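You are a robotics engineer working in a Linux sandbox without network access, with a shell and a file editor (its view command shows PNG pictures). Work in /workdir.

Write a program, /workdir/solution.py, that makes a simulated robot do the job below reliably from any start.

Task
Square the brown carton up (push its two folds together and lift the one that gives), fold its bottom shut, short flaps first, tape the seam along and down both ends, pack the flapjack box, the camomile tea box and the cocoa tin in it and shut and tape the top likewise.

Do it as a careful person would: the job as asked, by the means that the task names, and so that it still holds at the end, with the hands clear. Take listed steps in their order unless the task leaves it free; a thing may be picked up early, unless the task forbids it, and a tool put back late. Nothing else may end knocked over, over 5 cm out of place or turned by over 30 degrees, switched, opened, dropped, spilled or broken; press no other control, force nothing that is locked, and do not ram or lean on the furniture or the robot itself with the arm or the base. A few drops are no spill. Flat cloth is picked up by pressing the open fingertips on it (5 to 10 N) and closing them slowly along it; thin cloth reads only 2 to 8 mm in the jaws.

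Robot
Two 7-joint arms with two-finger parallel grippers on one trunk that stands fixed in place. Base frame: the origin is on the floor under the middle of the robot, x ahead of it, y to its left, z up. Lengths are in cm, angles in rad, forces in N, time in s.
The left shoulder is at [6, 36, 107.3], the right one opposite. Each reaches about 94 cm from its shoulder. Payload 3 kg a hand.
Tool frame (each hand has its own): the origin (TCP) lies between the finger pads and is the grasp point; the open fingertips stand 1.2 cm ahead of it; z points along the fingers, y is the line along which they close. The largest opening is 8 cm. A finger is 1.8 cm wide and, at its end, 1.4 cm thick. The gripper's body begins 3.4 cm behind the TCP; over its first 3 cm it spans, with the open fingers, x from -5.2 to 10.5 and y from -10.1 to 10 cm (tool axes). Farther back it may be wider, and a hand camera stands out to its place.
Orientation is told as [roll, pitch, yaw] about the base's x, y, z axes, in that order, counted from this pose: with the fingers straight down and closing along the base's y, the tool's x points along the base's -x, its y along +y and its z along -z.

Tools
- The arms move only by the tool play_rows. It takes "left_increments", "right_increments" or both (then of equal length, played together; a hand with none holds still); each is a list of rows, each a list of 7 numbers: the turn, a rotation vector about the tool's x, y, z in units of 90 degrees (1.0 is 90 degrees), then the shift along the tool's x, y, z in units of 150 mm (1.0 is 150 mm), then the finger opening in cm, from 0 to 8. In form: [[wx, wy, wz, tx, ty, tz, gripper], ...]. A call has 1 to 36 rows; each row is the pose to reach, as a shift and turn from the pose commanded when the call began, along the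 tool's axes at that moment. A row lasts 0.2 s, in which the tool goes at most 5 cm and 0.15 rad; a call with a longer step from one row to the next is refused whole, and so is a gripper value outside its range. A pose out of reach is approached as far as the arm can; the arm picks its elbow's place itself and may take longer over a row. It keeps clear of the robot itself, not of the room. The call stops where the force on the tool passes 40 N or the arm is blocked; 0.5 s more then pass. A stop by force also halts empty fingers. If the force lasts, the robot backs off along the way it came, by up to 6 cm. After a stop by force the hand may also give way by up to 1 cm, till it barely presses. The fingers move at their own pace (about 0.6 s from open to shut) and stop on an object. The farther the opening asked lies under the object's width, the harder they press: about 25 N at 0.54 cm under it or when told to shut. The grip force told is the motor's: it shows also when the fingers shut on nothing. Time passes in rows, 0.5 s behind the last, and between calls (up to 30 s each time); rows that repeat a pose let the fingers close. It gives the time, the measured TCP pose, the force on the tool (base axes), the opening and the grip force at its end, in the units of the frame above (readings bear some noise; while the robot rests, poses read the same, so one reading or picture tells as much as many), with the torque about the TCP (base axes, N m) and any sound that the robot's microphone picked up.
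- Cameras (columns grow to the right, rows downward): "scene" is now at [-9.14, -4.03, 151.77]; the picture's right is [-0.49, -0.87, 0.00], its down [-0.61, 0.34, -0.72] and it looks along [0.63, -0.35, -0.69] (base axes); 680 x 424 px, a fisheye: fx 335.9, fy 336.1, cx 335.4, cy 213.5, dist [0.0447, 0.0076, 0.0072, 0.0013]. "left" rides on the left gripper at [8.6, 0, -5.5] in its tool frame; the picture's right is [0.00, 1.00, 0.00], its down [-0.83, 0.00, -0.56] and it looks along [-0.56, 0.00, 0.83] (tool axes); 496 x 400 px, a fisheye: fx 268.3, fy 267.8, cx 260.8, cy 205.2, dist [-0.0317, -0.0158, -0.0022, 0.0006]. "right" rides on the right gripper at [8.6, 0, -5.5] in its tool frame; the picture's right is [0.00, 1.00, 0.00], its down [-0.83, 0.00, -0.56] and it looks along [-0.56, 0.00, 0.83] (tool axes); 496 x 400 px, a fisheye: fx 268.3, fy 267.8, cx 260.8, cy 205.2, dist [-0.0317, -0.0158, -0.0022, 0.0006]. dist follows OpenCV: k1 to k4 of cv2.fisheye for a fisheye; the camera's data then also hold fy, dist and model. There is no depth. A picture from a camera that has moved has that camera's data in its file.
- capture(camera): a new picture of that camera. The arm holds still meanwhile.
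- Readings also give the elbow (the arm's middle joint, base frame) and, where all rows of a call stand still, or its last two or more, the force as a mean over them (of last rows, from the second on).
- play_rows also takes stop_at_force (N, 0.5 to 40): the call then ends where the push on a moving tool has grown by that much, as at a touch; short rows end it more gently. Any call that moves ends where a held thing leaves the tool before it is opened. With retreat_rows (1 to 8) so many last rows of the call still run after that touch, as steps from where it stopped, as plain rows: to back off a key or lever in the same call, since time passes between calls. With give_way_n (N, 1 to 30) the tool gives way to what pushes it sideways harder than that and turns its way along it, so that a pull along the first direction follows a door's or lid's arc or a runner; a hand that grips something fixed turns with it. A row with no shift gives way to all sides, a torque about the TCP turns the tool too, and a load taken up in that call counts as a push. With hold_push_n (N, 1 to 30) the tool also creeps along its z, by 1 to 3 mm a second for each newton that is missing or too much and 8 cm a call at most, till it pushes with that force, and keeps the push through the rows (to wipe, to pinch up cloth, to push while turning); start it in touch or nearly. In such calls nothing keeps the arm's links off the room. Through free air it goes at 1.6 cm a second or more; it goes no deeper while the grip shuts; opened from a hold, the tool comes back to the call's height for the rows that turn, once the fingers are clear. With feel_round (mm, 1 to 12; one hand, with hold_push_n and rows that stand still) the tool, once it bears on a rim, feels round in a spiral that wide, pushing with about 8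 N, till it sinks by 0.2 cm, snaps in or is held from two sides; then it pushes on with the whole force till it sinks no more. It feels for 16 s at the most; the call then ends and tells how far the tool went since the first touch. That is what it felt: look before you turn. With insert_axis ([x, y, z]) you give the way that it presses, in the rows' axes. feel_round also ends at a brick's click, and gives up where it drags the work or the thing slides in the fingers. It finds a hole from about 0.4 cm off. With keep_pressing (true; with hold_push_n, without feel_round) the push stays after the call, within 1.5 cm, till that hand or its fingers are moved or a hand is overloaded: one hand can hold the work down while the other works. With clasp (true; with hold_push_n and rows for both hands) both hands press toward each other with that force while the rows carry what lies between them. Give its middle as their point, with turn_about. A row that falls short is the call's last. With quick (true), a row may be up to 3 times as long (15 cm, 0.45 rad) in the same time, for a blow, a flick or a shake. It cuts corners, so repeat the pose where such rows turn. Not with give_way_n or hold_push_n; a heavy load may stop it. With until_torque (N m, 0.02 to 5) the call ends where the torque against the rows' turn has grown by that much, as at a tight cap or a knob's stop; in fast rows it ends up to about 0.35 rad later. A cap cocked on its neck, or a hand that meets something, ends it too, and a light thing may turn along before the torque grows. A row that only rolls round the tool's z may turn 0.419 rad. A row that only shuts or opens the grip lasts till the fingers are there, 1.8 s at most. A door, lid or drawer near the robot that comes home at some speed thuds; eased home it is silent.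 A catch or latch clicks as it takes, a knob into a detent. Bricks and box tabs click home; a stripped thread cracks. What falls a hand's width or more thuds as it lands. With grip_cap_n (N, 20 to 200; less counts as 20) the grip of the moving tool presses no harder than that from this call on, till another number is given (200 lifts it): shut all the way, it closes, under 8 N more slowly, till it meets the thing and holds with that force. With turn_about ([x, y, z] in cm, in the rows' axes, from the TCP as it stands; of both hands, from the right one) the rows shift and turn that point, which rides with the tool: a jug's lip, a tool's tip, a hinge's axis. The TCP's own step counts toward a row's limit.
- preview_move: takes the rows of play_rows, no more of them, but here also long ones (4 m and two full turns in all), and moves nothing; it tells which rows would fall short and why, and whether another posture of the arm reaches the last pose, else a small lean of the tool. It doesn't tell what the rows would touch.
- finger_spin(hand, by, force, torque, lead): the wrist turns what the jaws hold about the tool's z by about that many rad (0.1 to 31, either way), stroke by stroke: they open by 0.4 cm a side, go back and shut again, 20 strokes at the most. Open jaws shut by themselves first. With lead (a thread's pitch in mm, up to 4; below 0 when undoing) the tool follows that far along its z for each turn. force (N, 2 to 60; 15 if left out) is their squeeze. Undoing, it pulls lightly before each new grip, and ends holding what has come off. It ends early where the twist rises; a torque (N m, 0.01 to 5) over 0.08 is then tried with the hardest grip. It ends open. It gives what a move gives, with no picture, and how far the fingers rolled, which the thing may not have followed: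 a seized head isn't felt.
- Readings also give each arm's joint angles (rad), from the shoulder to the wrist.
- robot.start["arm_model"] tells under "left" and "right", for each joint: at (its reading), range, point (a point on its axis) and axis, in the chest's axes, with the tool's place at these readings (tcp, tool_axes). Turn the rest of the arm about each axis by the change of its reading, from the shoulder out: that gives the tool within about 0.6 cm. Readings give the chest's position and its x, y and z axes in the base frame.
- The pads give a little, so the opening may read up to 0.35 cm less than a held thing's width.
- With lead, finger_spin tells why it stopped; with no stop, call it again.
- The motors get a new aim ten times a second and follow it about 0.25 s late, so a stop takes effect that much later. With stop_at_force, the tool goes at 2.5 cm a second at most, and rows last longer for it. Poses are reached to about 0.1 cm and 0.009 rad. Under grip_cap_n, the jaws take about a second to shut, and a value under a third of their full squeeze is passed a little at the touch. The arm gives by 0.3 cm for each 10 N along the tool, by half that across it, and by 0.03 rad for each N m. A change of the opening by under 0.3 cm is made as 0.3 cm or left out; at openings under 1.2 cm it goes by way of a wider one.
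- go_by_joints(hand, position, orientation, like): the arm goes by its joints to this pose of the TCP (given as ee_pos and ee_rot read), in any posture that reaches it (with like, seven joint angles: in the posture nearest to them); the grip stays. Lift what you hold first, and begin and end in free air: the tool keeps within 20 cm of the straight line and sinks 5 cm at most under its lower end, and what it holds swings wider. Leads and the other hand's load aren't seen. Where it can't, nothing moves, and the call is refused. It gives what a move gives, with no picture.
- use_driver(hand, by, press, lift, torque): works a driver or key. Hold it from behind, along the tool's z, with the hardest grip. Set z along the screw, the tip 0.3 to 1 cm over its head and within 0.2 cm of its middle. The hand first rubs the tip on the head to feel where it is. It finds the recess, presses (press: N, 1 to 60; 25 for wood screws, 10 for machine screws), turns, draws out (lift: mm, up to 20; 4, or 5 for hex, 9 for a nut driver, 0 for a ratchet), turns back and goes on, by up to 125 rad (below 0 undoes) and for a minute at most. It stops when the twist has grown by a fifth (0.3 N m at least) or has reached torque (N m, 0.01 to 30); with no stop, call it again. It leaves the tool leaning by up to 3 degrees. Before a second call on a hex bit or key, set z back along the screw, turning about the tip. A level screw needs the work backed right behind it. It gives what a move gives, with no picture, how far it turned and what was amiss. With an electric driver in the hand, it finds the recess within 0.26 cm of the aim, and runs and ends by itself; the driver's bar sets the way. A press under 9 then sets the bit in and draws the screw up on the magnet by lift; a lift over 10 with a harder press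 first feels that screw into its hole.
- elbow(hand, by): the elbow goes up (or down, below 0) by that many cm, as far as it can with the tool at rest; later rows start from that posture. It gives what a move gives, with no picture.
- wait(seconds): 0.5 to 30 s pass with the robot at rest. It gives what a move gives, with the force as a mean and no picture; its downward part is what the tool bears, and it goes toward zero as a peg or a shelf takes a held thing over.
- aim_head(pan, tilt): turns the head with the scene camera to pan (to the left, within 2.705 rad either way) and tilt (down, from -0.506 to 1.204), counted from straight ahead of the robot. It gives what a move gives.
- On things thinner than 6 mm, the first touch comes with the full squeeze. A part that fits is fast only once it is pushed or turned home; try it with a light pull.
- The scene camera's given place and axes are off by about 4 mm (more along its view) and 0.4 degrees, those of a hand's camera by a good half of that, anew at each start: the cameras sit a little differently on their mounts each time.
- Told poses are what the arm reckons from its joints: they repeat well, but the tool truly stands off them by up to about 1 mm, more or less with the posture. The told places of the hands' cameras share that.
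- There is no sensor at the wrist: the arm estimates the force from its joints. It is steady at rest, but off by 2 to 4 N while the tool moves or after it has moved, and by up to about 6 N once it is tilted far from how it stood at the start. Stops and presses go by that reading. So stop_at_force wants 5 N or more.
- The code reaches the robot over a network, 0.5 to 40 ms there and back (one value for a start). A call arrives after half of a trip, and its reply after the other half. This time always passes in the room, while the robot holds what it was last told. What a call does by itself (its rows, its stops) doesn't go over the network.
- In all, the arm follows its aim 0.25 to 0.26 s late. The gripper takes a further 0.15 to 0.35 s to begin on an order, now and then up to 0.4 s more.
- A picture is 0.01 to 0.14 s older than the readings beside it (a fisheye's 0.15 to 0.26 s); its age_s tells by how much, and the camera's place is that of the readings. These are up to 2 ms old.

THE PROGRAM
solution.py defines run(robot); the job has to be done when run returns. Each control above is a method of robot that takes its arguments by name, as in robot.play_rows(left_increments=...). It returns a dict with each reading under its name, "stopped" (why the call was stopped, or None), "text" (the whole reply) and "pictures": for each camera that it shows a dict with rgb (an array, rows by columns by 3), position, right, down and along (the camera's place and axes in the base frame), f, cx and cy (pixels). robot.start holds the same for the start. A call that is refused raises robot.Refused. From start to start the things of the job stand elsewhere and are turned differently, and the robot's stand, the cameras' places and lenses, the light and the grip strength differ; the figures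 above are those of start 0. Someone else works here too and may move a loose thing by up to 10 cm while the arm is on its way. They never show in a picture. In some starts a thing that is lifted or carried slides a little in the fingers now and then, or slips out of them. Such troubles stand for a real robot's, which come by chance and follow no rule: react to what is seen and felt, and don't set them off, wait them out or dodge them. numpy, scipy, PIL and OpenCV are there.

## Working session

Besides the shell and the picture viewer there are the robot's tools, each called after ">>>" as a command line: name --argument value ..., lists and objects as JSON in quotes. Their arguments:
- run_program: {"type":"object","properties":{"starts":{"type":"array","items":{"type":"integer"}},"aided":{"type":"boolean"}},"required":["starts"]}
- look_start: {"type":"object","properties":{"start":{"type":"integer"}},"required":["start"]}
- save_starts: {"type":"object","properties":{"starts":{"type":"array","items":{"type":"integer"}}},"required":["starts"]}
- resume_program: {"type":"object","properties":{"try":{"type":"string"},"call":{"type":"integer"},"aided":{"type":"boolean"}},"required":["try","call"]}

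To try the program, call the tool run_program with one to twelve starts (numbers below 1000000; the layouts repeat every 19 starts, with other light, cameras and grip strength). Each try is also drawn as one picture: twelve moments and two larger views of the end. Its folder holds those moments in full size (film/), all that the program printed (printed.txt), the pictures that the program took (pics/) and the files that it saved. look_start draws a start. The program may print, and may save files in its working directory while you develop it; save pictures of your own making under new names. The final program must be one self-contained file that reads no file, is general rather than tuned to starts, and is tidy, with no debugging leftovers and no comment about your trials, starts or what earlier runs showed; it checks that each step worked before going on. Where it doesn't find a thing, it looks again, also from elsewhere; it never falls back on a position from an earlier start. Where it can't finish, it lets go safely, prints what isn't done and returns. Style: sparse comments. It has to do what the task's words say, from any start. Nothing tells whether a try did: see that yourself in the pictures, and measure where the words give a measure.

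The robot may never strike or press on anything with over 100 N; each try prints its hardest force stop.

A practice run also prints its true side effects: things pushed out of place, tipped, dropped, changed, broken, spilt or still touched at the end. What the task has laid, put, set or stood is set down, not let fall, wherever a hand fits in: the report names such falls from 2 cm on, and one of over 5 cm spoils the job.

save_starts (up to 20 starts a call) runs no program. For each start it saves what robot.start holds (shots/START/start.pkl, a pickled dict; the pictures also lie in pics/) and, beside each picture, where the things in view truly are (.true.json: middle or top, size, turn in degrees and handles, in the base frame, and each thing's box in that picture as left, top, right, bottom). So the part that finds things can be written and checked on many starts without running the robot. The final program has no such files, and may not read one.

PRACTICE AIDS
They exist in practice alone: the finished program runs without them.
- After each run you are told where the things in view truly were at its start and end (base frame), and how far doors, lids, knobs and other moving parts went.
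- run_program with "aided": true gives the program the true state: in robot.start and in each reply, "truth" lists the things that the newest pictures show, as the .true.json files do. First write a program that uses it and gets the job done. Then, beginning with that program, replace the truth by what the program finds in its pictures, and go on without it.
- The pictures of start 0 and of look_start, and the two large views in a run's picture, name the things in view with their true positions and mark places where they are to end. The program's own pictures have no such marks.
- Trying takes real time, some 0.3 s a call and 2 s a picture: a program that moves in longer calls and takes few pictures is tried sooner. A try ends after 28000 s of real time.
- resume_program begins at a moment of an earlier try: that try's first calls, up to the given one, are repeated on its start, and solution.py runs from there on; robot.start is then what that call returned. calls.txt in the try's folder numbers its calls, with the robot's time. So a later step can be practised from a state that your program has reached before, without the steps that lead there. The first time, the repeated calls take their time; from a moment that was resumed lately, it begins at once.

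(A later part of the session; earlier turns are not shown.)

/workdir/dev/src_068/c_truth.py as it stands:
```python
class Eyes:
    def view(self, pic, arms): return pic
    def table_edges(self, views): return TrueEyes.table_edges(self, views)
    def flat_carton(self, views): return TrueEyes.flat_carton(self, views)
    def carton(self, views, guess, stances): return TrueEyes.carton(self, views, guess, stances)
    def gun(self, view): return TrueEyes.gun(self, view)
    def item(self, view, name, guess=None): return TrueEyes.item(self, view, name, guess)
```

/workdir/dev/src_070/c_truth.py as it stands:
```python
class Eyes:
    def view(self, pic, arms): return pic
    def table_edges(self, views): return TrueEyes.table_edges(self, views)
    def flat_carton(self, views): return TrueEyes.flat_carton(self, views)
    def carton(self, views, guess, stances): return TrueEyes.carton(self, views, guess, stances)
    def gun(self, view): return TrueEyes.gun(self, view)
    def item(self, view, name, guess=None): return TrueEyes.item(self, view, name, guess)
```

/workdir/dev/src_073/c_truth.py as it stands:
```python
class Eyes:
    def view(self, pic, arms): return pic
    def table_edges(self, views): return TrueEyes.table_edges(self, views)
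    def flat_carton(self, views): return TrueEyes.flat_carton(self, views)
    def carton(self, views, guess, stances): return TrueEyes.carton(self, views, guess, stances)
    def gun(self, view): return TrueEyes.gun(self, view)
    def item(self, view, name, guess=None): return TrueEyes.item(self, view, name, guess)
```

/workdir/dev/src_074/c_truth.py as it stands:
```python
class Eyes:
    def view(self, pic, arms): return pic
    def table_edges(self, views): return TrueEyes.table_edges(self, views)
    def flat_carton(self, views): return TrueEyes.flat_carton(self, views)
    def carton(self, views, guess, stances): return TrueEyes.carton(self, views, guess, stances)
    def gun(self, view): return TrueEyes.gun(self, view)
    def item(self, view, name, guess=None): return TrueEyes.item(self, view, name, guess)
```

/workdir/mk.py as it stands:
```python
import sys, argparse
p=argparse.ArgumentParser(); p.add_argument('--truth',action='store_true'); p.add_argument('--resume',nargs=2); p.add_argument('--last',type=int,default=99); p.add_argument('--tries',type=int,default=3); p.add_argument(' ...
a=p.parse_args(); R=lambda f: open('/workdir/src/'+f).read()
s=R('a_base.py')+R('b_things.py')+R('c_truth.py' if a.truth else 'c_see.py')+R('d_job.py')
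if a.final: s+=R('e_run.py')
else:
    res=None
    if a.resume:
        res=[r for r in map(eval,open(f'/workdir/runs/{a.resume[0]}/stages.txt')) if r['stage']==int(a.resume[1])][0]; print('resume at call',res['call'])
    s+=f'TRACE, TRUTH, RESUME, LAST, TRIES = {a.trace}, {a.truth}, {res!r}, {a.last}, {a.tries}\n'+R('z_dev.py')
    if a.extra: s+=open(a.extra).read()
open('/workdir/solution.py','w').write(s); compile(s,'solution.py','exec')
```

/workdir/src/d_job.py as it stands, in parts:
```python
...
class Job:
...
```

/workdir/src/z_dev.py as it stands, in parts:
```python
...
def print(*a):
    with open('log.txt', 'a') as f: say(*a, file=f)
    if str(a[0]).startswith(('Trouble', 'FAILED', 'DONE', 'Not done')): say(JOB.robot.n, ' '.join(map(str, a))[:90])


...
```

>>> resume_program --try "runs/091_start96" --call 224 --aided true

```text
start 96: the program ran to its end; ended at 538 s after 31 calls; force stops 0; side effects: welcome carton back bottom is still touched; welcome carton front bottom is still touched; picture: runs/097_start96/film.png
truly, at the start (base frame, cm): brown carton middle [66.6, -15.0, 74.2], turned -87.0 degrees; flapjack box middle [71.8, 6.3, 76.1], turned 152.0 degrees; brown carton inside top [61.7, -15.3, 81.8], turned -87.0 degrees; camomile tea box middle [86.4, 13.6, 76.4], turned -152.0 degrees; cocoa tin middle [60.6, 16.3, 76.8], turned 78.0 degrees; brown carton back bottom flap middle [58.1, -30.5, 75.1], turned to 0.0 degrees (shut 90.0, open 0.0); brown carton back wall middle [67.5, -30.0, 75.1], turned to 178.0 degrees (shut 90.0, open 0.0); brown carton back top flap middle [76.9, -29.5, 75.1], turned to 0.0 degrees (shut 90.0, open 0.0); brown carton front bottom flap middle [57.3, -15.6, 74.2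], turned to 0.0 degrees (shut 90.0, open 0.0); brown carton left bottom flap middle [57.5, -12.0, 74.8], turned to 0.0 degrees (shut 90.0, open 0.0); brown carton left wall middle [66.5, -11.5, 74.8], turned to 2.0 degrees (shut 90.0, open 0.0); brown carton front top flap middle [76.0, -14.5, 74.2], turned to 0.0 degrees (shut 90.0, open 0.0); brown carton left top flap middle [75.4, -11.0, 74.8], turned to 0.0 degrees (shut 90.0, open 0.0); red tape gun middle [81.9, -57.9, 76.9], turned 28.0 degrees
truly, at the end (base frame, cm): brown carton middle [59.3, -9.9, 87.1], turned -33.0 degrees; flapjack box middle [75.1, 32.9, 76.1], turned 90.0 degrees; brown carton inside top [63.5, -3.4, 92.1], turned -33.0 degrees; camomile tea box middle [65.5, 32.9, 76.4], turned -90.0 degrees; cocoa tin middle [56.0, 33.0, 76.8], turned 48.0 degrees; brown carton left bottom flap middle [57.6, 0.3, 92.3], turned to 89.7 degrees (shut 90.0, open 0.0); brown carton left wall middle [54.5, 2.5, 87.1], turned to 87.4 degrees (shut 90.0, open 0.0); brown carton front bottom flap middle [61.4, -6.7, 92.8], turned to 89.2 degrees (shut 90.0, open 0.0); brown carton back bottom flap middle [66.2, -0.6, 92.8], turned to 89.0 degrees (shut 90.0, open 0.0); brown carton back wall middle [68.3, 2.6, 87.1], turned to 92.6 degrees (shut 90.0, open 0.0); red tape gun middle [67.0, -48.3, 76.9], turned -100.0 degrees; brown carton left top flap middle [54.4, 2.5, 78.1], turned to -0.1 degrees (shut 90.0, open 0.0); brown carton front top flap middle [59.3, -9.9, 77.8], turned to -0.8 degrees (shut 90.0, open 0.0); brown carton right top flap middle [73.1, -9.7, 78.1], turned to 0.9 degrees (shut 90.0, open 0.0)
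truly, parts that move: brown carton back bottom flap turns from 90 (shut) to 0 (open) degrees: 0 at the start, 0 to 89.2 on the way, 89 at the end; brown carton back wall turns from 90 (shut) to 0 (open) degrees: 178 at the start, 92.6 to 178 on the way, 92.6 at the end; brown carton back top flap turns from 90 (shut) to 0 (open) degrees: 0 at the start, 0 to 0 on the way, 0 at the end; brown carton front bottom flap turns from 90 (shut) to 0 (open) degrees: 0 at the start, 0 to 89.3 on the way, 89.2 at the end; brown carton left bottom flap turns from 90 (shut) to 0 (open) degrees: 0 at the start, 0 to 89.7 on the way, 89.7 at the end; brown carton left wall turns from 90 (shut) to 0 (open) degrees: 2 at the start, 2 to 87.4 on the way, 87.4 at the end; brown carton front top flap turns from 90 (shut) to 0 (open) degrees: 0 at the start, -1.4 to 0 on the way, -0.8 at the end; brown carton left top flap turns from 90 (shut) to 0 (open) degrees: 0 at the start, -0.2 to 0 on the way, -0.1 at the end
255 DONE bring
255 DONE 255
```

```bash
cd /workdir && cat runs/097_start96/log.txt | cut -c1-200 | head -30
```

```text
== 3 shut and tape the bottom 224
  227 gun 1.19 (57.2,-45.8) -26.6 TILT 90  | true (57.9,-44.7) -26.0 TILT 90 
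  230 gun 1.21 (57.2,-45.8) -26.7 TILT 90  | true (57.9,-44.7) -26.0 TILT 90 
    grip right 5.0 17.2
  239 gun 1.18 (59.8,-42.4) -14.2   | true (59.7,-42.5) -14.0  
  244 gun 1.18 (59.7,-42.5) -12.9   | true (59.7,-42.5) -14.0  
    grip right 2.2 42.2
  255 gun 1.09 (66.2,-43.9) -99.1   | true (66.3,-43.9) -100.0  
DONE bring
DONE 255
```

```bash
cd /workdir
cat >> dev/x_drop3.py <<'E'
_sg = Job.see_gun; LOOKS = [0]
def sg(self, pose):
    LOOKS[0] += 1
    if LOOKS[0] > 60: print('FAILED long'); raise SystemExit
    return _sg(self, pose)
Job.see_gun = sg
for _n in ('rake_gun', 'topple_gun', 'lean_gun_over', 'flip_gun'):
    def _w(n=_n, f=getattr(Job, _n)):
        def g(self):
            print('   ->', self.robot.n, n); return f(self)
        setattr(Job, n, g)
    _w()
E
python mk.py --extra dev/x_drop3.py
```

```text
(no output)
```

>>> run_program --starts '[99,100,101,102,103,104,105,106,107,108,109,110]' --aided true

```text
start 99: the program ran to its end; ended at 636 s after 317 calls; force stops 0; side effects: welcome gun on the floor; picture: runs/098_start99/film.png
truly, at the start (base frame, cm): brown carton middle [70.1, -21.3, 74.2], turned -75.0 degrees; flapjack box middle [58.6, 4.1, 76.1], turned 122.0 degrees; brown carton inside top [65.3, -22.6, 81.8], turned -75.0 degrees; camomile tea box middle [78.7, 17.1, 76.4], turned 166.0 degrees; cocoa tin middle [69.6, 1.6, 76.8], turned 38.0 degrees; brown carton front bottom flap middle [61.1, -23.7, 74.2], turned to 0.0 degrees (shut 90.0, open 0.0); brown carton left bottom flap middle [60.5, -20.2, 74.8], turned to 0.0 degrees (shut 90.0, open 0.0); brown carton back bottom flap middle [64.9, -38.2, 75.1], turned to 0.0 degrees (shut 90.0, open 0.0); brown carton left wall middle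 [69.2, -17.9, 74.8], turned to 2.0 degrees (shut 90.0, open 0.0); brown carton back wall middle [74.0, -35.8, 75.1], turned to 178.0 degrees (shut 90.0, open 0.0); brown carton left top flap middle [77.9, -15.6, 74.8], turned to 0.0 degrees (shut 90.0, open 0.0); brown carton front top flap middle [79.2, -18.9, 74.2], turned to 0.0 degrees (shut 90.0, open 0.0); brown carton back top flap middle [83.1, -33.4, 75.1], turned to 0.0 degrees (shut 90.0, open 0.0)
truly, at the end (base frame, cm): brown carton middle [60.3, -7.8, 87.1], turned -32.0 degrees; flapjack box middle [56.1, 32.9, 76.1], turned 91.0 degrees; brown carton inside top [64.4, -1.3, 92.1], turned -32.0 degrees; camomile tea box middle [75.0, 32.9, 76.4], turned 90.0 degrees; cocoa tin middle [65.4, 32.8, 76.8], turned 38.0 degrees; brown carton back bottom flap middle [67.0, 1.6, 92.7], turned to 90.2 degrees (shut 90.0, open 0.0); brown carton left bottom flap middle [58.4, 2.3, 92.3], turned to 89.9 degrees (shut 90.0, open 0.0); brown carton front bottom flap middle [62.4, -4.6, 92.7], turned to 90.2 degrees (shut 90.0, open 0.0); brown carton back wall middle [69.1, 4.8, 87.1], turned to 92.6 degrees (shut 90.0, open 0.0); brown carton right bottom flap middle [71.0, -5.3, 92.3], turned to 89.9 degrees (shut 90.0, open 0.0); brown carton left wall middle [55.3, 4.5, 87.1], turned to 87.4 degrees (shut 90.0, open 0.0); brown carton right wall middle [74.2, -7.5, 87.1], turned to 87.4 degrees (shut 90.0, open 0.0); brown carton back top flap middle [69.0, 4.7, 77.8], turned to 1.4 degrees (shut 90.0, open 0.0); brown carton left top flap middle [55.3, 4.5, 78.2], turned to 0.0 degrees (shut 90.0, open 0.0); brown carton right top flap middle [74.1, -7.5, 78.2], turned to -0.0 degrees (shut 90.0, open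 0.0); brown carton front top flap middle [60.3, -7.9, 77.8], turned to -1.5 degrees (shut 90.0, open 0.0)
truly, parts that move: brown carton front bottom flap turns from 90 (shut) to 0 (open) degrees: 0 at the start, -1.4 to 90.3 on the way, 90.2 at the end; brown carton left bottom flap turns from 90 (shut) to 0 (open) degrees: 0 at the start, 0 to 110.4 on the way, 89.9 at the end; brown carton back bottom flap turns from 90 (shut) to 0 (open) degrees: 0 at the start, -5.5 to 90.3 on the way, 90.2 at the end; brown carton left wall turns from 90 (shut) to 0 (open) degrees: 2 at the start, 2 to 91 on the way, 87.4 at the end; brown carton back wall turns from 90 (shut) to 0 (open) degrees: 178 at the start, 89 to 178 on the way, 92.6 at the end; brown carton left top flap turns from 90 (shut) to 0 (open) degrees: 0 at the start, 0 to 0 on the way, 0 at the end; brown carton front top flap turns from 90 (shut) to 0 (open) degrees: 0 at the start, -1.5 to 1.9 on the way, -1.5 at the end; brown carton back top flap turns from 90 (shut) to 0 (open) degrees: 0 at the start, -0.2 to 1.4 on the way, 1.4 at the end
184 Trouble: drop
267 Trouble: drop
279 Trouble: the tape gun is not to be seen
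288 Trouble: the tape gun is not to be seen
297 Trouble: the tape gun is not to be seen
306 Trouble: the tape gun is not to be seen
315 Trouble: the tape gun is not to be seen
317 FAILED shut and tape the bottom

start 100: the program ran to its end; ended at 636 s after 321 calls; force stops 0; side effects: welcome gun on the floor; picture: runs/098_start100/film.png
truly, at the start (base frame, cm): brown carton middle [62.4, -8.4, 74.2], turned -82.0 degrees; flapjack box middle [80.8, 0.2, 76.1], turned 94.0 degrees; brown carton inside top [57.5, -9.1, 81.8], turned -82.0 degrees; camomile tea box middle [78.5, 18.8, 76.4], turned -139.0 degrees; cocoa tin middle [55.6, 9.0, 76.8], turned 161.0 degrees; brown carton back wall middle [64.6, -23.2, 75.1], turned to 178.0 degrees (shut 90.0, open 0.0); brown carton back bottom flap middle [55.3, -24.6, 75.1], turned to 0.0 degrees (shut 90.0, open 0.0); brown carton back top flap middle [73.9, -21.8, 75.1], turned to 0.0 degrees (shut 90.0, open 0.0); brown carton front bottom flap middle [53.1, -9.8, 74.2], turned to 0.0 degrees (shut 90.0, open 0.0); brown carton left wall middle [61.9, -4.9, 74.8], turned to 2.0 degrees (shut 90.0, open 0.0); brown carton left bottom flap middle [53.0, -6.2, 74.8], turned to 0.0 degrees (shut 90.0, open 0.0); brown carton front top flap middle [71.7, -7.0, 74.2], turned to 0.0 degrees (shut 90.0, open 0.0); brown carton left top flap middle [70.8, -3.6, 74.8], turned to 0.0 degrees (shut 90.0, open 0.0)
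truly, at the end (base frame, cm): brown carton middle [59.3, -7.0, 87.1], turned -32.0 degrees; flapjack box middle [65.5, 33.0, 76.1], turned 88.0 degrees; brown carton inside top [63.3, -0.5, 92.1], turned -32.0 degrees; camomile tea box middle [75.0, 32.9, 76.4], turned -90.0 degrees; cocoa tin middle [56.1, 32.8, 76.8], turned 161.0 degrees; brown carton back bottom flap middle [65.9, 2.5, 92.7], turned to 90.2 degrees (shut 90.0, open 0.0); brown carton left bottom flap middle [57.3, 3.1, 92.3], turned to 89.9 degrees (shut 90.0, open 0.0); brown carton back wall middle [67.9, 5.7, 87.1], turned to 92.6 degrees (shut 90.0, open 0.0); brown carton right bottom flap middle [70.0, -4.4, 92.3], turned to 89.9 degrees (shut 90.0, open 0.0); brown carton front bottom flap middle [61.3, -3.8, 92.7], turned to 90.2 degrees (shut 90.0, open 0.0); brown carton left wall middle [54.1, 5.2, 87.1], turned to 87.4 degrees (shut 90.0, open 0.0); brown carton right wall middle [73.1, -6.5, 87.1], turned to 87.4 degrees (shut 90.0, open 0.0); brown carton back top flap middle [67.9, 5.7, 77.8], turned to 1.0 degrees (shut 90.0, open 0.0); brown carton left top flap middle [54.1, 5.2, 78.2], turned to -0.0 degrees (shut 90.0, open 0.0); brown carton right top flap middle [73.1, -6.5, 78.2], turned to 0.0 degrees (shut 90.0, open 0.0); brown carton front top flap middle [59.3, -7.0, 77.8], turned to -0.2 degrees (shut 90.0, open 0.0)
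truly, parts that move: brown carton back wall turns from 90 (shut) to 0 (open) degrees: 178 at the start, 89.3 to 178 on the way, 92.6 at the end; brown carton back bottom flap turns from 90 (shut) to 0 (open) degrees: 0 at the start, -5.3 to 90.3 on the way, 90.2 at the end; brown carton back top flap turns from 90 (shut) to 0 (open) degrees: 0 at the start, 0 to 1.6 on the way, 1 at the end; brown carton front bottom flap turns from 90 (shut) to 0 (open) degrees: 0 at the start, -1.4 to 90.3 on the way, 90.2 at the end; brown carton left wall turns from 90 (shut) to 0 (open) degrees: 2 at the start, 2 to 90.7 on the way, 87.4 at the end; brown carton left bottom flap turns from 90 (shut) to 0 (open) degrees: 0 at the start, 0 to 110.7 on the way, 89.9 at the end; brown carton front top flap turns from 90 (shut) to 0 (open) degrees: 0 at the start, -0.9 to 1.3 on the way, -0.2 at the end; brown carton left top flap turns from 90 (shut) to 0 (open) degrees: 0 at the start, 0 to 0 on the way, -0 at the end
175 Trouble: drop
271 Trouble: drop
283 Trouble: the tape gun is not to be seen
292 Trouble: the tape gun is not to be seen
301 Trouble: the tape gun is not to be seen
310 Trouble: the tape gun is not to be seen
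319 Trouble: the tape gun is not to be seen
321 FAILED shut and tape the bottom

start 101: the program ran to its end; ended at 1502 s after 726 calls; force stops 0; side effects: welcome gun on the floor; picture: runs/098_start101/film.png
truly, at the start (base frame, cm): flapjack box middle [79.0, 14.0, 76.1], turned -83.0 degrees; brown carton inside top [70.6, -10.2, 81.8], turned -122.0 degrees; camomile tea box middle [92.0, 15.1, 76.4], turned -123.0 degrees; cocoa tin middle [60.7, 12.8, 76.8], turned 177.0 degrees; brown carton back wall middle [66.8, -25.5, 75.1], turned to 178.0 degrees (shut 90.0, open 0.0); brown carton back bottom flap middle [58.8, -20.5, 75.1], turned to 0.0 degrees (shut 90.0, open 0.0); brown carton right bottom flap middle [57.3, -23.7, 74.4], turned to -0.0 degrees (shut 90.0, open 0.0); brown carton back top flap middle [74.7, -30.5, 75.1], turned to 0.0 degrees (shut 90.0, open 0.0); brown carton left bottom flap middle [69.0, -5.0, 74.8], turned to 0.0 degrees (shut 90.0, open 0.0); brown carton front bottom flap middle [66.8, -7.8, 74.2], turned to 0.0 degrees (shut 90.0, open 0.0); brown carton left wall middle [76.6, -9.8, 74.8], turned to 2.0 degrees (shut 90.0, open 0.0); brown carton front top flap middle [82.7, -17.8, 74.2], turned to 0.0 degrees (shut 90.0, open 0.0); brown carton left top flap middle [84.2, -14.6, 74.8], turned to 0.0 degrees (shut 90.0, open 0.0); red tape gun middle [84.3, -45.5, 76.9], turned 11.0 degrees
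truly, at the end (base frame, cm): brown carton middle [58.7, -10.8, 79.7], turned 153.0 degrees; flapjack box middle [61.9, -4.1, 81.2], turned -117.0 degrees; brown carton back top flap middle [63.4, -0.2, 85.3], turned to 90.2 degrees (shut 90.0, open 0.0); brown carton right top flap middle [55.4, -0.3, 84.9], turned to 89.9 degrees (shut 90.0, open 0.0); brown carton back wall middle [65.1, 3.2, 79.7], turned to 92.6 degrees (shut 90.0, open 0.0); brown carton left top flap middle [68.4, -7.3, 84.9], turned to 89.9 degrees (shut 90.0, open 0.0); brown carton front top flap middle [60.5, -7.4, 85.3], turned to 90.2 degrees (shut 90.0, open 0.0); brown carton right wall middle [52.0, 1.3, 79.7], turned to 87.4 degrees (shut 90.0, open 0.0); brown carton left wall middle [71.9, -8.9, 79.7], turned to 87.4 degrees (shut 90.0, open 0.0)
truly, parts that move: brown carton back wall turns from 90 (shut) to 0 (open) degrees: 178 at the start, 88.6 to 178 on the way, 92.6 at the end; brown carton back bottom flap turns from 90 (shut) to 0 (open) degrees: 0 at the start, -4.7 to 90.3 on the way, 90 at the end; brown carton right bottom flap turns from 90 (shut) to 0 (open) degrees: -0 at the start, -0 to 109.4 on the way, 89.8 at the end; brown carton back top flap turns from 90 (shut) to 0 (open) degrees: 0 at the start, -113.4 to 90.3 on the way, 90.2 at the end; brown carton left bottom flap turns from 90 (shut) to 0 (open) degrees: 0 at the start, 0 to 110.6 on the way, 89.7 at the end; brown carton front bottom flap turns from 90 (shut) to 0 (open) degrees: 0 at the start, -1.6 to 90.3 on the way, 90 at the end; brown carton left wall turns from 90 (shut) to 0 (open) degrees: 2 at the start, 2 to 91.4 on the way, 87.4 at the end; brown carton front top flap turns from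 90 (shut) to 0 (open) degrees: 0 at the start, -115.5 to 90.3 on the way, 90.2 at the end
193 Trouble: drop
291 Trouble: drop
413 Trouble: something is in the way of the left hand
526 Trouble: drop
674 Trouble: drop
686 Trouble: the tape gun is not to be seen
696 Trouble: the tape gun is not to be seen
706 Trouble: the tape gun is not to be seen
715 Trouble: the tape gun is not to be seen
724 Trouble: the tape gun is not to be seen
726 FAILED shut and tape the top

start 102: the program ran to its end; ended at 655 s after 322 calls; force stops 0; side effects: welcome gun on the floor; picture: runs/098_start102/film.png
truly, at the start (base frame, cm): flapjack box middle [62.6, 9.3, 76.1], turned 64.0 degrees; brown carton inside top [69.1, -18.2, 81.8], turned -111.0 degrees; camomile tea box middle [77.1, 1.4, 76.4], turned 166.0 degrees; cocoa tin middle [51.3, 10.5, 76.8], turned 155.0 degrees; brown carton right bottom flap middle [58.7, -33.9, 74.4], turned to -0.0 degrees (shut 90.0, open 0.0); brown carton back bottom flap middle [59.6, -30.5, 75.1], turned to 0.0 degrees (shut 90.0, open 0.0); brown carton back wall middle [68.3, -33.9, 75.1], turned to 178.0 degrees (shut 90.0, open 0.0); brown carton back top flap middle [77.1, -37.3, 75.1], turned to 0.0 degrees (shut 90.0, open 0.0); red tape gun middle [77.7, -53.4, 76.9], turned 12.0 degrees; brown carton front bottom flap middle [65.0, -16.6, 74.2], turned to 0.0 degrees (shut 90.0, open 0.0); brown carton left bottom flap middle [66.6, -13.4, 74.8], turned to 0.0 degrees (shut 90.0, open 0.0)
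truly, at the end (base frame, cm): brown carton middle [59.2, -5.4, 87.1], turned -41.0 degrees; flapjack box middle [65.6, 33.0, 76.1], turned 91.0 degrees; brown carton inside top [64.3, 0.3, 92.1], turned -41.0 degrees; camomile tea box middle [75.0, 32.7, 76.4], turned 90.0 degrees; cocoa tin middle [56.0, 32.8, 76.8], turned 125.0 degrees; brown carton back bottom flap middle [67.3, 2.8, 92.7], turned to 90.2 degrees (shut 90.0, open 0.0); brown carton left bottom flap middle [58.9, 4.9, 92.3], turned to 89.9 degrees (shut 90.0, open 0.0); brown carton front bottom flap middle [61.7, -2.6, 92.7], turned to 90.2 degrees (shut 90.0, open 0.0); brown carton right bottom flap middle [70.2, -4.6, 92.3], turned to 89.9 degrees (shut 90.0, open 0.0); brown carton back wall middle [69.8, 5.7, 87.1], turned to 92.6 degrees (shut 90.0, open 0.0); brown carton left wall middle [56.1, 7.5, 87.1], turned to 87.4 degrees (shut 90.0, open 0.0); brown carton right wall middle [72.9, -7.3, 87.1], turned to 87.4 degrees (shut 90.0, open 0.0); brown carton back top flap middle [69.8, 5.6, 77.8], turned to 1.6 degrees (shut 90.0, open 0.0); brown carton left top flap middle [56.1, 7.5, 78.2], turned to -0.0 degrees (shut 90.0, open 0.0); brown carton right top flap middle [72.9, -7.3, 78.2], turned to 0.0 degrees (shut 90.0, open 0.0); brown carton front top flap middle [59.2, -5.5, 77.8], turned to -1.0 degrees (shut 90.0, open 0.0)
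truly, parts that move: brown carton right bottom flap turns from 90 (shut) to 0 (open) degrees: -0 at the start, -0 to 109.4 on the way, 89.9 at the end; brown carton back bottom flap turns from 90 (shut) to 0 (open) degrees: 0 at the start, -5.6 to 90.3 on the way, 90.2 at the end; brown carton back wall turns from 90 (shut) to 0 (open) degrees: 178 at the start, 89.1 to 178 on the way, 92.6 at the end; brown carton back top flap turns from 90 (shut) to 0 (open) degrees: 0 at the start, -0.4 to 2.2 on the way, 1.6 at the end; brown carton front bottom flap turns from 90 (shut) to 0 (open) degrees: 0 at the start, -1.8 to 90.3 on the way, 90.2 at the end; brown carton left bottom flap turns from 90 (shut) to 0 (open) degrees: 0 at the start, 0 to 109 on the way, 89.9 at the end; brown carton left wall turns from 90 (shut) to 0 (open) degrees: 2 at the start, 2 to 90.9 on the way, 87.4 at the end; brown carton left top flap turns from 90 (shut) to 0 (open) degrees: 0 at the start, 0 to 0 on the way, -0 at the end
173 Trouble: drop
272 Trouble: drop
284 Trouble: the tape gun is not to be seen
293 Trouble: the tape gun is not to be seen
302 Trouble: the tape gun is not to be seen
311 Trouble: the tape gun is not to be seen
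320 Trouble: the tape gun is not to be seen
322 FAILED shut and tape the bottom

start 103: the program ran to its end; ended at 1398 s after 661 calls; force stops 0; side effects: none; picture: runs/098_start103/film.png
truly, at the start (base frame, cm): brown carton middle [62.4, -13.0, 74.2], turned -86.0 degrees; flapjack box middle [73.8, 20.5, 76.1], turned -177.0 degrees; brown carton inside top [57.5, -13.4, 81.8], turned -86.0 degrees; camomile tea box middle [82.0, 0.7, 76.4], turned 142.0 degrees; cocoa tin middle [67.7, 6.5, 76.8], turned -36.0 degrees; brown carton back bottom flap middle [54.0, -28.6, 75.1], turned to 0.0 degrees (shut 90.0, open 0.0); brown carton left bottom flap middle [53.2, -10.1, 74.8], turned to 0.0 degrees (shut 90.0, open 0.0); brown carton back wall middle [63.4, -28.0, 75.1], turned to 178.0 degrees (shut 90.0, open 0.0); brown carton left wall middle [62.2, -9.5, 74.8], turned to 2.0 degrees (shut 90.0, open 0.0); brown carton front bottom flap middle [53.1, -13.6, 74.2], turned to 0.0 degrees (shut 90.0, open 0.0); brown carton back top flap middle [72.8, -27.4, 75.1], turned to 0.0 degrees (shut 90.0, open 0.0); brown carton left top flap middle [71.2, -8.9, 74.8], turned to 0.0 degrees (shut 90.0, open 0.0); brown carton front top flap middle [71.8, -12.4, 74.2], turned to 0.0 degrees (shut 90.0, open 0.0)
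truly, at the end (base frame, cm): brown carton middle [58.9, -9.5, 79.7], turned 151.0 degrees; brown carton right top flap middle [56.0, 1.1, 84.9], turned to 89.9 degrees (shut 90.0, open 0.0); brown carton back top flap middle [64.0, 0.9, 85.3], turned to 90.2 degrees (shut 90.0, open 0.0); brown carton right wall middle [52.6, 2.8, 79.7], turned to 87.5 degrees (shut 90.0, open 0.0); brown carton back wall middle [65.8, 4.2, 79.7], turned to 92.5 degrees (shut 90.0, open 0.0); brown carton front top flap middle [60.8, -6.2, 85.3], turned to 90.2 degrees (shut 90.0, open 0.0); brown carton left top flap middle [68.7, -6.4, 84.9], turned to 89.9 degrees (shut 90.0, open 0.0); red tape gun middle [79.1, -56.0, 76.9], turned 9.0 degrees
truly, parts that move: brown carton back bottom flap turns from 90 (shut) to 0 (open) degrees: 0 at the start, -5.4 to 90.3 on the way, 90 at the end; brown carton left bottom flap turns from 90 (shut) to 0 (open) degrees: 0 at the start, 0 to 109.2 on the way, 89.7 at the end; brown carton back wall turns from 90 (shut) to 0 (open) degrees: 178 at the start, 89.2 to 178 on the way, 92.5 at the end; brown carton left wall turns from 90 (shut) to 0 (open) degrees: 2 at the start, 2 to 90.8 on the way, 87.5 at the end; brown carton front bottom flap turns from 90 (shut) to 0 (open) degrees: 0 at the start, -1.5 to 90.3 on the way, 90 at the end; brown carton back top flap turns from 90 (shut) to 0 (open) degrees: 0 at the start, -112.8 to 90.3 on the way, 90.2 at the end; brown carton left top flap turns from 90 (shut) to 0 (open) degrees: 0 at the start, 0 to 111.2 on the way, 89.9 at the end; brown carton front top flap turns from 90 (shut) to 0 (open) degrees: 0 at the start, -116 to 90.3 on the way, 90.2 at the end
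177 Trouble: drop
294 Trouble: drop
490 Trouble: drop
590 Trouble: drop
661 DONE 661

start 104: the program ran to its end; ended at 713 s after 367 calls; force stops 0; side effects: welcome gun on the floor; picture: runs/098_start104/film.png
truly, at the start (base frame, cm): brown carton middle [62.1, -14.0, 74.2], turned -63.0 degrees; flapjack box middle [66.4, 19.0, 76.1], turned -92.0 degrees; brown carton inside top [57.7, -16.2, 81.8], turned -63.0 degrees; camomile tea box middle [84.0, 7.3, 76.4], turned -19.0 degrees; cocoa tin middle [60.7, 6.6, 76.8], turned -69.0 degrees; brown carton left bottom flap middle [52.5, -14.9, 74.8], turned to 0.0 degrees (shut 90.0, open 0.0); brown carton front bottom flap middle [53.8, -18.2, 74.2], turned to 0.0 degrees (shut 90.0, open 0.0); brown carton back bottom flap middle [60.5, -31.6, 75.1], turned to 0.0 degrees (shut 90.0, open 0.0); brown carton left wall middle [60.5, -10.8, 74.8], turned to 2.0 degrees (shut 90.0, open 0.0); brown carton back wall middle [68.9, -27.3, 75.1], turned to 178.0 degrees (shut 90.0, open 0.0); brown carton left top flap middle [68.6, -6.8, 74.8], turned to 0.0 degrees (shut 90.0, open 0.0); brown carton front top flap middle [70.5, -9.7, 74.2], turned to 0.0 degrees (shut 90.0, open 0.0); brown carton back top flap middle [77.3, -23.1, 75.1], turned to 0.0 degrees (shut 90.0, open 0.0)
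truly, at the end (base frame, cm): brown carton middle [59.3, -9.6, 87.1], turned -30.0 degrees; flapjack box middle [65.5, 32.7, 76.1], turned -89.0 degrees; brown carton inside top [63.2, -3.0, 92.1], turned -30.0 degrees; camomile tea box middle [75.0, 32.8, 76.4], turned -90.0 degrees; cocoa tin middle [56.1, 32.9, 76.8], turned -68.0 degrees; brown carton back bottom flap middle [65.7, 0.0, 92.7], turned to 90.2 degrees (shut 90.0, open 0.0); brown carton left bottom flap middle [57.0, 0.4, 92.3], turned to 89.9 degrees (shut 90.0, open 0.0); brown carton back wall middle [67.6, 3.3, 87.1], turned to 92.6 degrees (shut 90.0, open 0.0); brown carton front bottom flap middle [61.2, -6.3, 92.7], turned to 90.2 degrees (shut 90.0, open 0.0); brown carton right bottom flap middle [69.9, -6.8, 92.3], turned to 89.9 degrees (shut 90.0, open 0.0); brown carton left wall middle [53.8, 2.5, 87.1], turned to 87.4 degrees (shut 90.0, open 0.0); brown carton right wall middle [73.1, -8.8, 87.1], turned to 87.4 degrees (shut 90.0, open 0.0); brown carton back top flap middle [67.6, 3.3, 77.8], turned to 0.6 degrees (shut 90.0, open 0.0); brown carton left top flap middle [53.8, 2.5, 78.2], turned to -0.0 degrees (shut 90.0, open 0.0); brown carton right top flap middle [73.1, -8.8, 78.2], turned to 0.0 degrees (shut 90.0, open 0.0); brown carton front top flap middle [59.3, -9.6, 77.8], turned to 0.1 degrees (shut 90.0, open 0.0)
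truly, parts that move: brown carton left bottom flap turns from 90 (shut) to 0 (open) degrees: 0 at the start, 0 to 111.7 on the way, 89.9 at the end; brown carton front bottom flap turns from 90 (shut) to 0 (open) degrees: 0 at the start, -1.6 to 90.3 on the way, 90.2 at the end; brown carton back bottom flap turns from 90 (shut) to 0 (open) degrees: 0 at the start, -4.8 to 90.3 on the way, 90.2 at the end; brown carton left wall turns from 90 (shut) to 0 (open) degrees: 2 at the start, 2 to 90.7 on the way, 87.4 at the end; brown carton back wall turns from 90 (shut) to 0 (open) degrees: 178 at the start, 89.3 to 178 on the way, 92.6 at the end; brown carton left top flap turns from 90 (shut) to 0 (open) degrees: 0 at the start, 0 to 0 on the way, -0 at the end; brown carton front top flap turns from 90 (shut) to 0 (open) degrees: 0 at the start, -1.5 to 1.1 on the way, 0.1 at the end; brown carton back top flap turns from 90 (shut) to 0 (open) degrees: 0 at the start, -0.1 to 2.3 on the way, 0.6 at the end
23 Trouble: something is in the way of the left hand
37 Trouble: a thing slipped out of the left hand
203 Trouble: drop
248 Trouble: a thing slipped out of the right hand
317 Trouble: drop
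329 Trouble: the tape gun is not to be seen
338 Trouble: the tape gun is not to be seen
347 Trouble: the tape gun is not to be seen
356 Trouble: the tape gun is not to be seen
365 Trouble: the tape gun is not to be seen
367 FAILED shut and tape the bottom

start 105: the program ran to its end; ended at 1350 s after 639 calls; force stops 0; side effects: none; picture: runs/098_start105/film.png
truly, at the start (base frame, cm): brown carton middle [65.6, -16.6, 74.2], turned -49.0 degrees; flapjack box middle [65.9, 16.4, 76.1], turned -119.0 degrees; brown carton inside top [61.9, -19.9, 81.8], turned -49.0 degrees; camomile tea box middle [84.3, 19.2, 76.4], turned 94.0 degrees; cocoa tin middle [54.3, 3.8, 76.8], turned -53.0 degrees; brown carton back bottom flap middle [68.3, -34.1, 75.1], turned to 0.0 degrees (shut 90.0, open 0.0); brown carton front bottom flap middle [58.5, -22.7, 74.2], turned to 0.0 degrees (shut 90.0, open 0.0); red tape gun middle [70.5, -53.4, 76.9], turned 2.0 degrees; brown carton left bottom flap middle [56.5, -19.8, 74.8], turned to 0.0 degrees (shut 90.0, open 0.0); brown carton back wall middle [75.4, -28.0, 75.1], turned to 178.0 degrees (shut 90.0, open 0.0); brown carton left wall middle [63.3, -14.0, 74.8], turned to 2.0 degrees (shut 90.0, open 0.0); brown carton back top flap middle [82.5, -21.8, 75.1], turned to 0.0 degrees (shut 90.0, open 0.0); brown carton front top flap middle [72.7, -10.5, 74.2], turned to 0.0 degrees (shut 90.0, open 0.0); brown carton left top flap middle [70.2, -8.1, 74.8], turned to 0.0 degrees (shut 90.0, open 0.0)
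truly, at the end (base frame, cm): brown carton middle [59.3, -8.6, 79.7], turned 150.0 degrees; brown carton right top flap middle [56.4, 2.0, 84.9], turned to 89.9 degrees (shut 90.0, open 0.0); brown carton back top flap middle [64.4, 1.8, 85.3], turned to 90.2 degrees (shut 90.0, open 0.0); brown carton right wall middle [53.1, 3.8, 79.7], turned to 87.4 degrees (shut 90.0, open 0.0); brown carton back wall middle [66.3, 5.1, 79.7], turned to 92.6 degrees (shut 90.0, open 0.0); red tape gun middle [70.2, -53.2, 76.9], turned 3.0 degrees; brown carton front top flap middle [61.2, -5.3, 85.3], turned to 90.2 degrees (shut 90.0, open 0.0); brown carton left top flap middle [69.1, -5.5, 84.9], turned to 89.9 degrees (shut 90.0, open 0.0)
truly, parts that move: brown carton back bottom flap turns from 90 (shut) to 0 (open) degrees: 0 at the start, -5.8 to 90.3 on the way, 90 at the end; brown carton front bottom flap turns from 90 (shut) to 0 (open) degrees: 0 at the start, -1.5 to 90.3 on the way, 90 at the end; brown carton left bottom flap turns from 90 (shut) to 0 (open) degrees: 0 at the start, 0 to 110.5 on the way, 89.7 at the end; brown carton back wall turns from 90 (shut) to 0 (open) degrees: 178 at the start, 89.2 to 178 on the way, 92.6 at the end; brown carton left wall turns from 90 (shut) to 0 (open) degrees: 2 at the start, 2 to 90.8 on the way, 87.4 at the end; brown carton back top flap turns from 90 (shut) to 0 (open) degrees: 0 at the start, -112.6 to 90.3 on the way, 90.2 at the end; brown carton front top flap turns from 90 (shut) to 0 (open) degrees: 0 at the start, -115.8 to 90.3 on the way, 90.2 at the end; brown carton left top flap turns from 90 (shut) to 0 (open) degrees: 0 at the start, 0 to 111.7 on the way, 89.9 at the end
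177 Trouble: drop
272 Trouble: drop
480 Trouble: drop
579 Trouble: drop
639 DONE 639

start 106: the program ran to its end; ended at 674 s after 333 calls; force stops 0; side effects: welcome gun on the floor; picture: runs/098_start106/film.png
truly, at the start (base frame, cm): brown carton middle [71.4, -21.0, 74.2], turned -87.0 degrees; flapjack box middle [63.8, 0.1, 76.1], turned 18.0 degrees; brown carton inside top [66.5, -21.3, 81.8], turned -87.0 degrees; camomile tea box middle [66.4, 20.3, 76.4], turned -8.0 degrees; cocoa tin middle [81.1, -2.2, 76.8], turned 77.0 degrees; brown carton back bottom flap middle [62.8, -36.4, 75.1], turned to 0.0 degrees (shut 90.0, open 0.0); brown carton front bottom flap middle [62.1, -21.5, 74.2], turned to 0.0 degrees (shut 90.0, open 0.0); brown carton back wall middle [72.1, -36.0, 75.1], turned to 178.0 degrees (shut 90.0, open 0.0); brown carton left bottom flap middle [62.3, -18.0, 74.8], turned to 0.0 degrees (shut 90.0, open 0.0); brown carton left wall middle [71.3, -17.5, 74.8], turned to 2.0 degrees (shut 90.0, open 0.0); brown carton back top flap middle [81.5, -35.6, 75.1], turned to 0.0 degrees (shut 90.0, open 0.0); brown carton front top flap middle [80.8, -20.6, 74.2], turned to 0.0 degrees (shut 90.0, open 0.0); brown carton left top flap middle [80.2, -17.1, 74.8], turned to 0.0 degrees (shut 90.0, open 0.0); red tape gun middle [82.5, -57.7, 76.9], turned 33.0 degrees
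truly, at the end (base frame, cm): brown carton middle [62.6, -11.0, 87.1], turned -28.0 degrees; flapjack box middle [59.7, 33.2, 76.1], turned 89.0 degrees; brown carton inside top [66.2, -4.2, 92.1], turned -28.0 degrees; camomile tea box middle [69.1, 33.3, 76.4], turned -90.0 degrees; cocoa tin middle [78.7, 33.2, 76.8], turned 17.0 degrees; brown carton back bottom flap middle [68.5, -1.1, 92.7], turned to 90.3 degrees (shut 90.0, open 0.0); brown carton left bottom flap middle [59.9, -1.1, 92.3], turned to 90.0 degrees (shut 90.0, open 0.0); brown carton back wall middle [70.3, 2.3, 87.1], turned to 92.6 degrees (shut 90.0, open 0.0); brown carton front bottom flap middle [64.3, -7.6, 92.7], turned to 90.4 degrees (shut 90.0, open 0.0); brown carton right bottom flap middle [73.0, -7.7, 92.3], turned to 90.0 degrees (shut 90.0, open 0.0); brown carton left wall middle [56.6, 0.9, 87.1], turned to 87.4 degrees (shut 90.0, open 0.0); brown carton right wall middle [76.3, -9.6, 87.1], turned to 87.4 degrees (shut 90.0, open 0.0); brown carton back top flap middle [70.3, 2.2, 77.8], turned to 0.3 degrees (shut 90.0, open 0.0); brown carton left top flap middle [56.6, 0.9, 78.2], turned to -0.0 degrees (shut 90.0, open 0.0); brown carton front top flap middle [62.6, -11.0, 77.8], turned to 0.0 degrees (shut 90.0, open 0.0); brown carton right top flap middle [76.3, -9.6, 78.2], turned to 0.0 degrees (shut 90.0, open 0.0)
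truly, parts that move: brown carton back bottom flap turns from 90 (shut) to 0 (open) degrees: 0 at the start, -5.3 to 90.3 on the way, 90.3 at the end; brown carton front bottom flap turns from 90 (shut) to 0 (open) degrees: 0 at the start, -1.5 to 90.4 on the way, 90.4 at the end; brown carton back wall turns from 90 (shut) to 0 (open) degrees: 178 at the start, 89.1 to 178 on the way, 92.6 at the end; brown carton left bottom flap turns from 90 (shut) to 0 (open) degrees: 0 at the start, 0 to 108.9 on the way, 90 at the end; brown carton left wall turns from 90 (shut) to 0 (open) degrees: 2 at the start, 2 to 90.9 on the way, 87.4 at the end; brown carton back top flap turns from 90 (shut) to 0 (open) degrees: 0 at the start, 0 to 5 on the way, 0.3 at the end; brown carton front top flap turns from 90 (shut) to 0 (open) degrees: 0 at the start, -7.6 to 1.5 on the way, 0 at the end; brown carton left top flap turns from 90 (shut) to 0 (open) degrees: 0 at the start, 0 to 0 on the way, -0 at the end
184 Trouble: drop
283 Trouble: drop
295 Trouble: the tape gun is not to be seen
304 Trouble: the tape gun is not to be seen
313 Trouble: the tape gun is not to be seen
322 Trouble: the tape gun is not to be seen
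331 Trouble: the tape gun is not to be seen
333 FAILED shut and tape the bottom

start 107: the program ran to its end; ended at 676 s after 341 calls; force stops 0; side effects: welcome gun is still touched; picture: runs/098_start107/film.png
truly, at the start (base frame, cm): brown carton middle [70.3, -23.4, 74.2], turned -65.0 degrees; flapjack box middle [79.1, 17.5, 76.1], turned 79.0 degrees; brown carton inside top [65.8, -25.6, 81.8], turned -65.0 degrees; camomile tea box middle [83.0, -2.9, 76.4], turned 4.0 degrees; cocoa tin middle [60.0, 7.1, 76.8], turned 84.0 degrees; brown carton left bottom flap middle [60.7, -24.1, 74.8], turned to 0.0 degrees (shut 90.0, open 0.0); brown carton front bottom flap middle [61.8, -27.4, 74.2], turned to 0.0 degrees (shut 90.0, open 0.0); brown carton left wall middle [68.8, -20.3, 74.8], turned to 2.0 degrees (shut 90.0, open 0.0); brown carton back bottom flap middle [68.1, -41.0, 75.1], turned to 0.0 degrees (shut 90.0, open 0.0); brown carton back wall middle [76.6, -37.0, 75.1], turned to 178.0 degrees (shut 90.0, open 0.0); brown carton left top flap middle [76.9, -16.5, 74.8], turned to 0.0 degrees (shut 90.0, open 0.0); brown carton front top flap middle [78.8, -19.5, 74.2], turned to 0.0 degrees (shut 90.0, open 0.0)
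truly, at the end (base frame, cm): brown carton middle [37.5, -7.3, 74.5], turned -65.0 degrees; flapjack box middle [78.7, 31.0, 76.1], turned 90.0 degrees; brown carton inside top [36.1, -2.1, 81.9], turned -65.0 degrees; camomile tea box middle [69.0, 31.0, 76.4], turned -89.0 degrees; cocoa tin middle [59.7, 30.8, 76.8], turned 84.0 degrees; brown carton back top flap middle [51.6, 2.6, 79.7], turned to 0.5 degrees (shut 90.0, open 0.0); brown carton back wall middle [43.5, 2.6, 84.6], turned to 92.6 degrees (shut 90.0, open 0.0); brown carton right top flap middle [52.1, -10.6, 81.5], turned to 0.1 degrees (shut 90.0, open 0.0); brown carton right wall middle [44.4, -10.6, 86.1], turned to 87.4 degrees (shut 90.0, open 0.0); brown carton back bottom flap middle [37.3, 0.0, 85.0], turned to 89.9 degrees (shut 90.0, open 0.0); brown carton right bottom flap middle [38.7, -7.7, 86.6], turned to 89.7 degrees (shut 90.0, open 0.0); brown carton front bottom flap middle [34.2, -4.7, 79.8], turned to 90.0 degrees (shut 90.0, open 0.0); brown carton left top flap middle [44.3, 5.8, 68.5], turned to 0.7 degrees (shut 90.0, open 0.0); brown carton left bottom flap middle [33.4, 2.9, 77.8], turned to 89.7 degrees (shut 90.0, open 0.0)
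truly, parts that move: brown carton left bottom flap turns from 90 (shut) to 0 (open) degrees: 0 at the start, 0 to 110 on the way, 89.7 at the end; brown carton front bottom flap turns from 90 (shut) to 0 (open) degrees: 0 at the start, -1.4 to 90.3 on the way, 90 at the end; brown carton left wall turns from 90 (shut) to 0 (open) degrees: 2 at the start, 2 to 91.2 on the way, 87.4 at the end; brown carton back bottom flap turns from 90 (shut) to 0 (open) degrees: 0 at the start, -4.7 to 90.3 on the way, 89.9 at the end; brown carton back wall turns from 90 (shut) to 0 (open) degrees: 178 at the start, 88.8 to 178 on the way, 92.6 at the end; brown carton left top flap turns from 90 (shut) to 0 (open) degrees: 0 at the start, 0 to 0.7 on the way, 0.7 at the end; brown carton front top flap turns from 90 (shut) to 0 (open) degrees: 0 at the start, -3.5 to 1.7 on the way, 1.7 at the end; brown carton back top flap turns from 90 (shut) to 0 (open) degrees: 0 at the start, -0.5 to 4 on the way, 0.5 at the end
187 Trouble: drop
291 Trouble: drop
303 Trouble: the tape gun is not to be seen
312 Trouble: the tape gun is not to be seen
321 Trouble: the tape gun is not to be seen
330 Trouble: the tape gun is not to be seen
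339 Trouble: the tape gun is not to be seen
341 FAILED shut and tape the bottom

start 108: the program ran to its end; ended at 1499 s after 722 calls; force stops 0; side effects: none; picture: runs/098_start108/film.png
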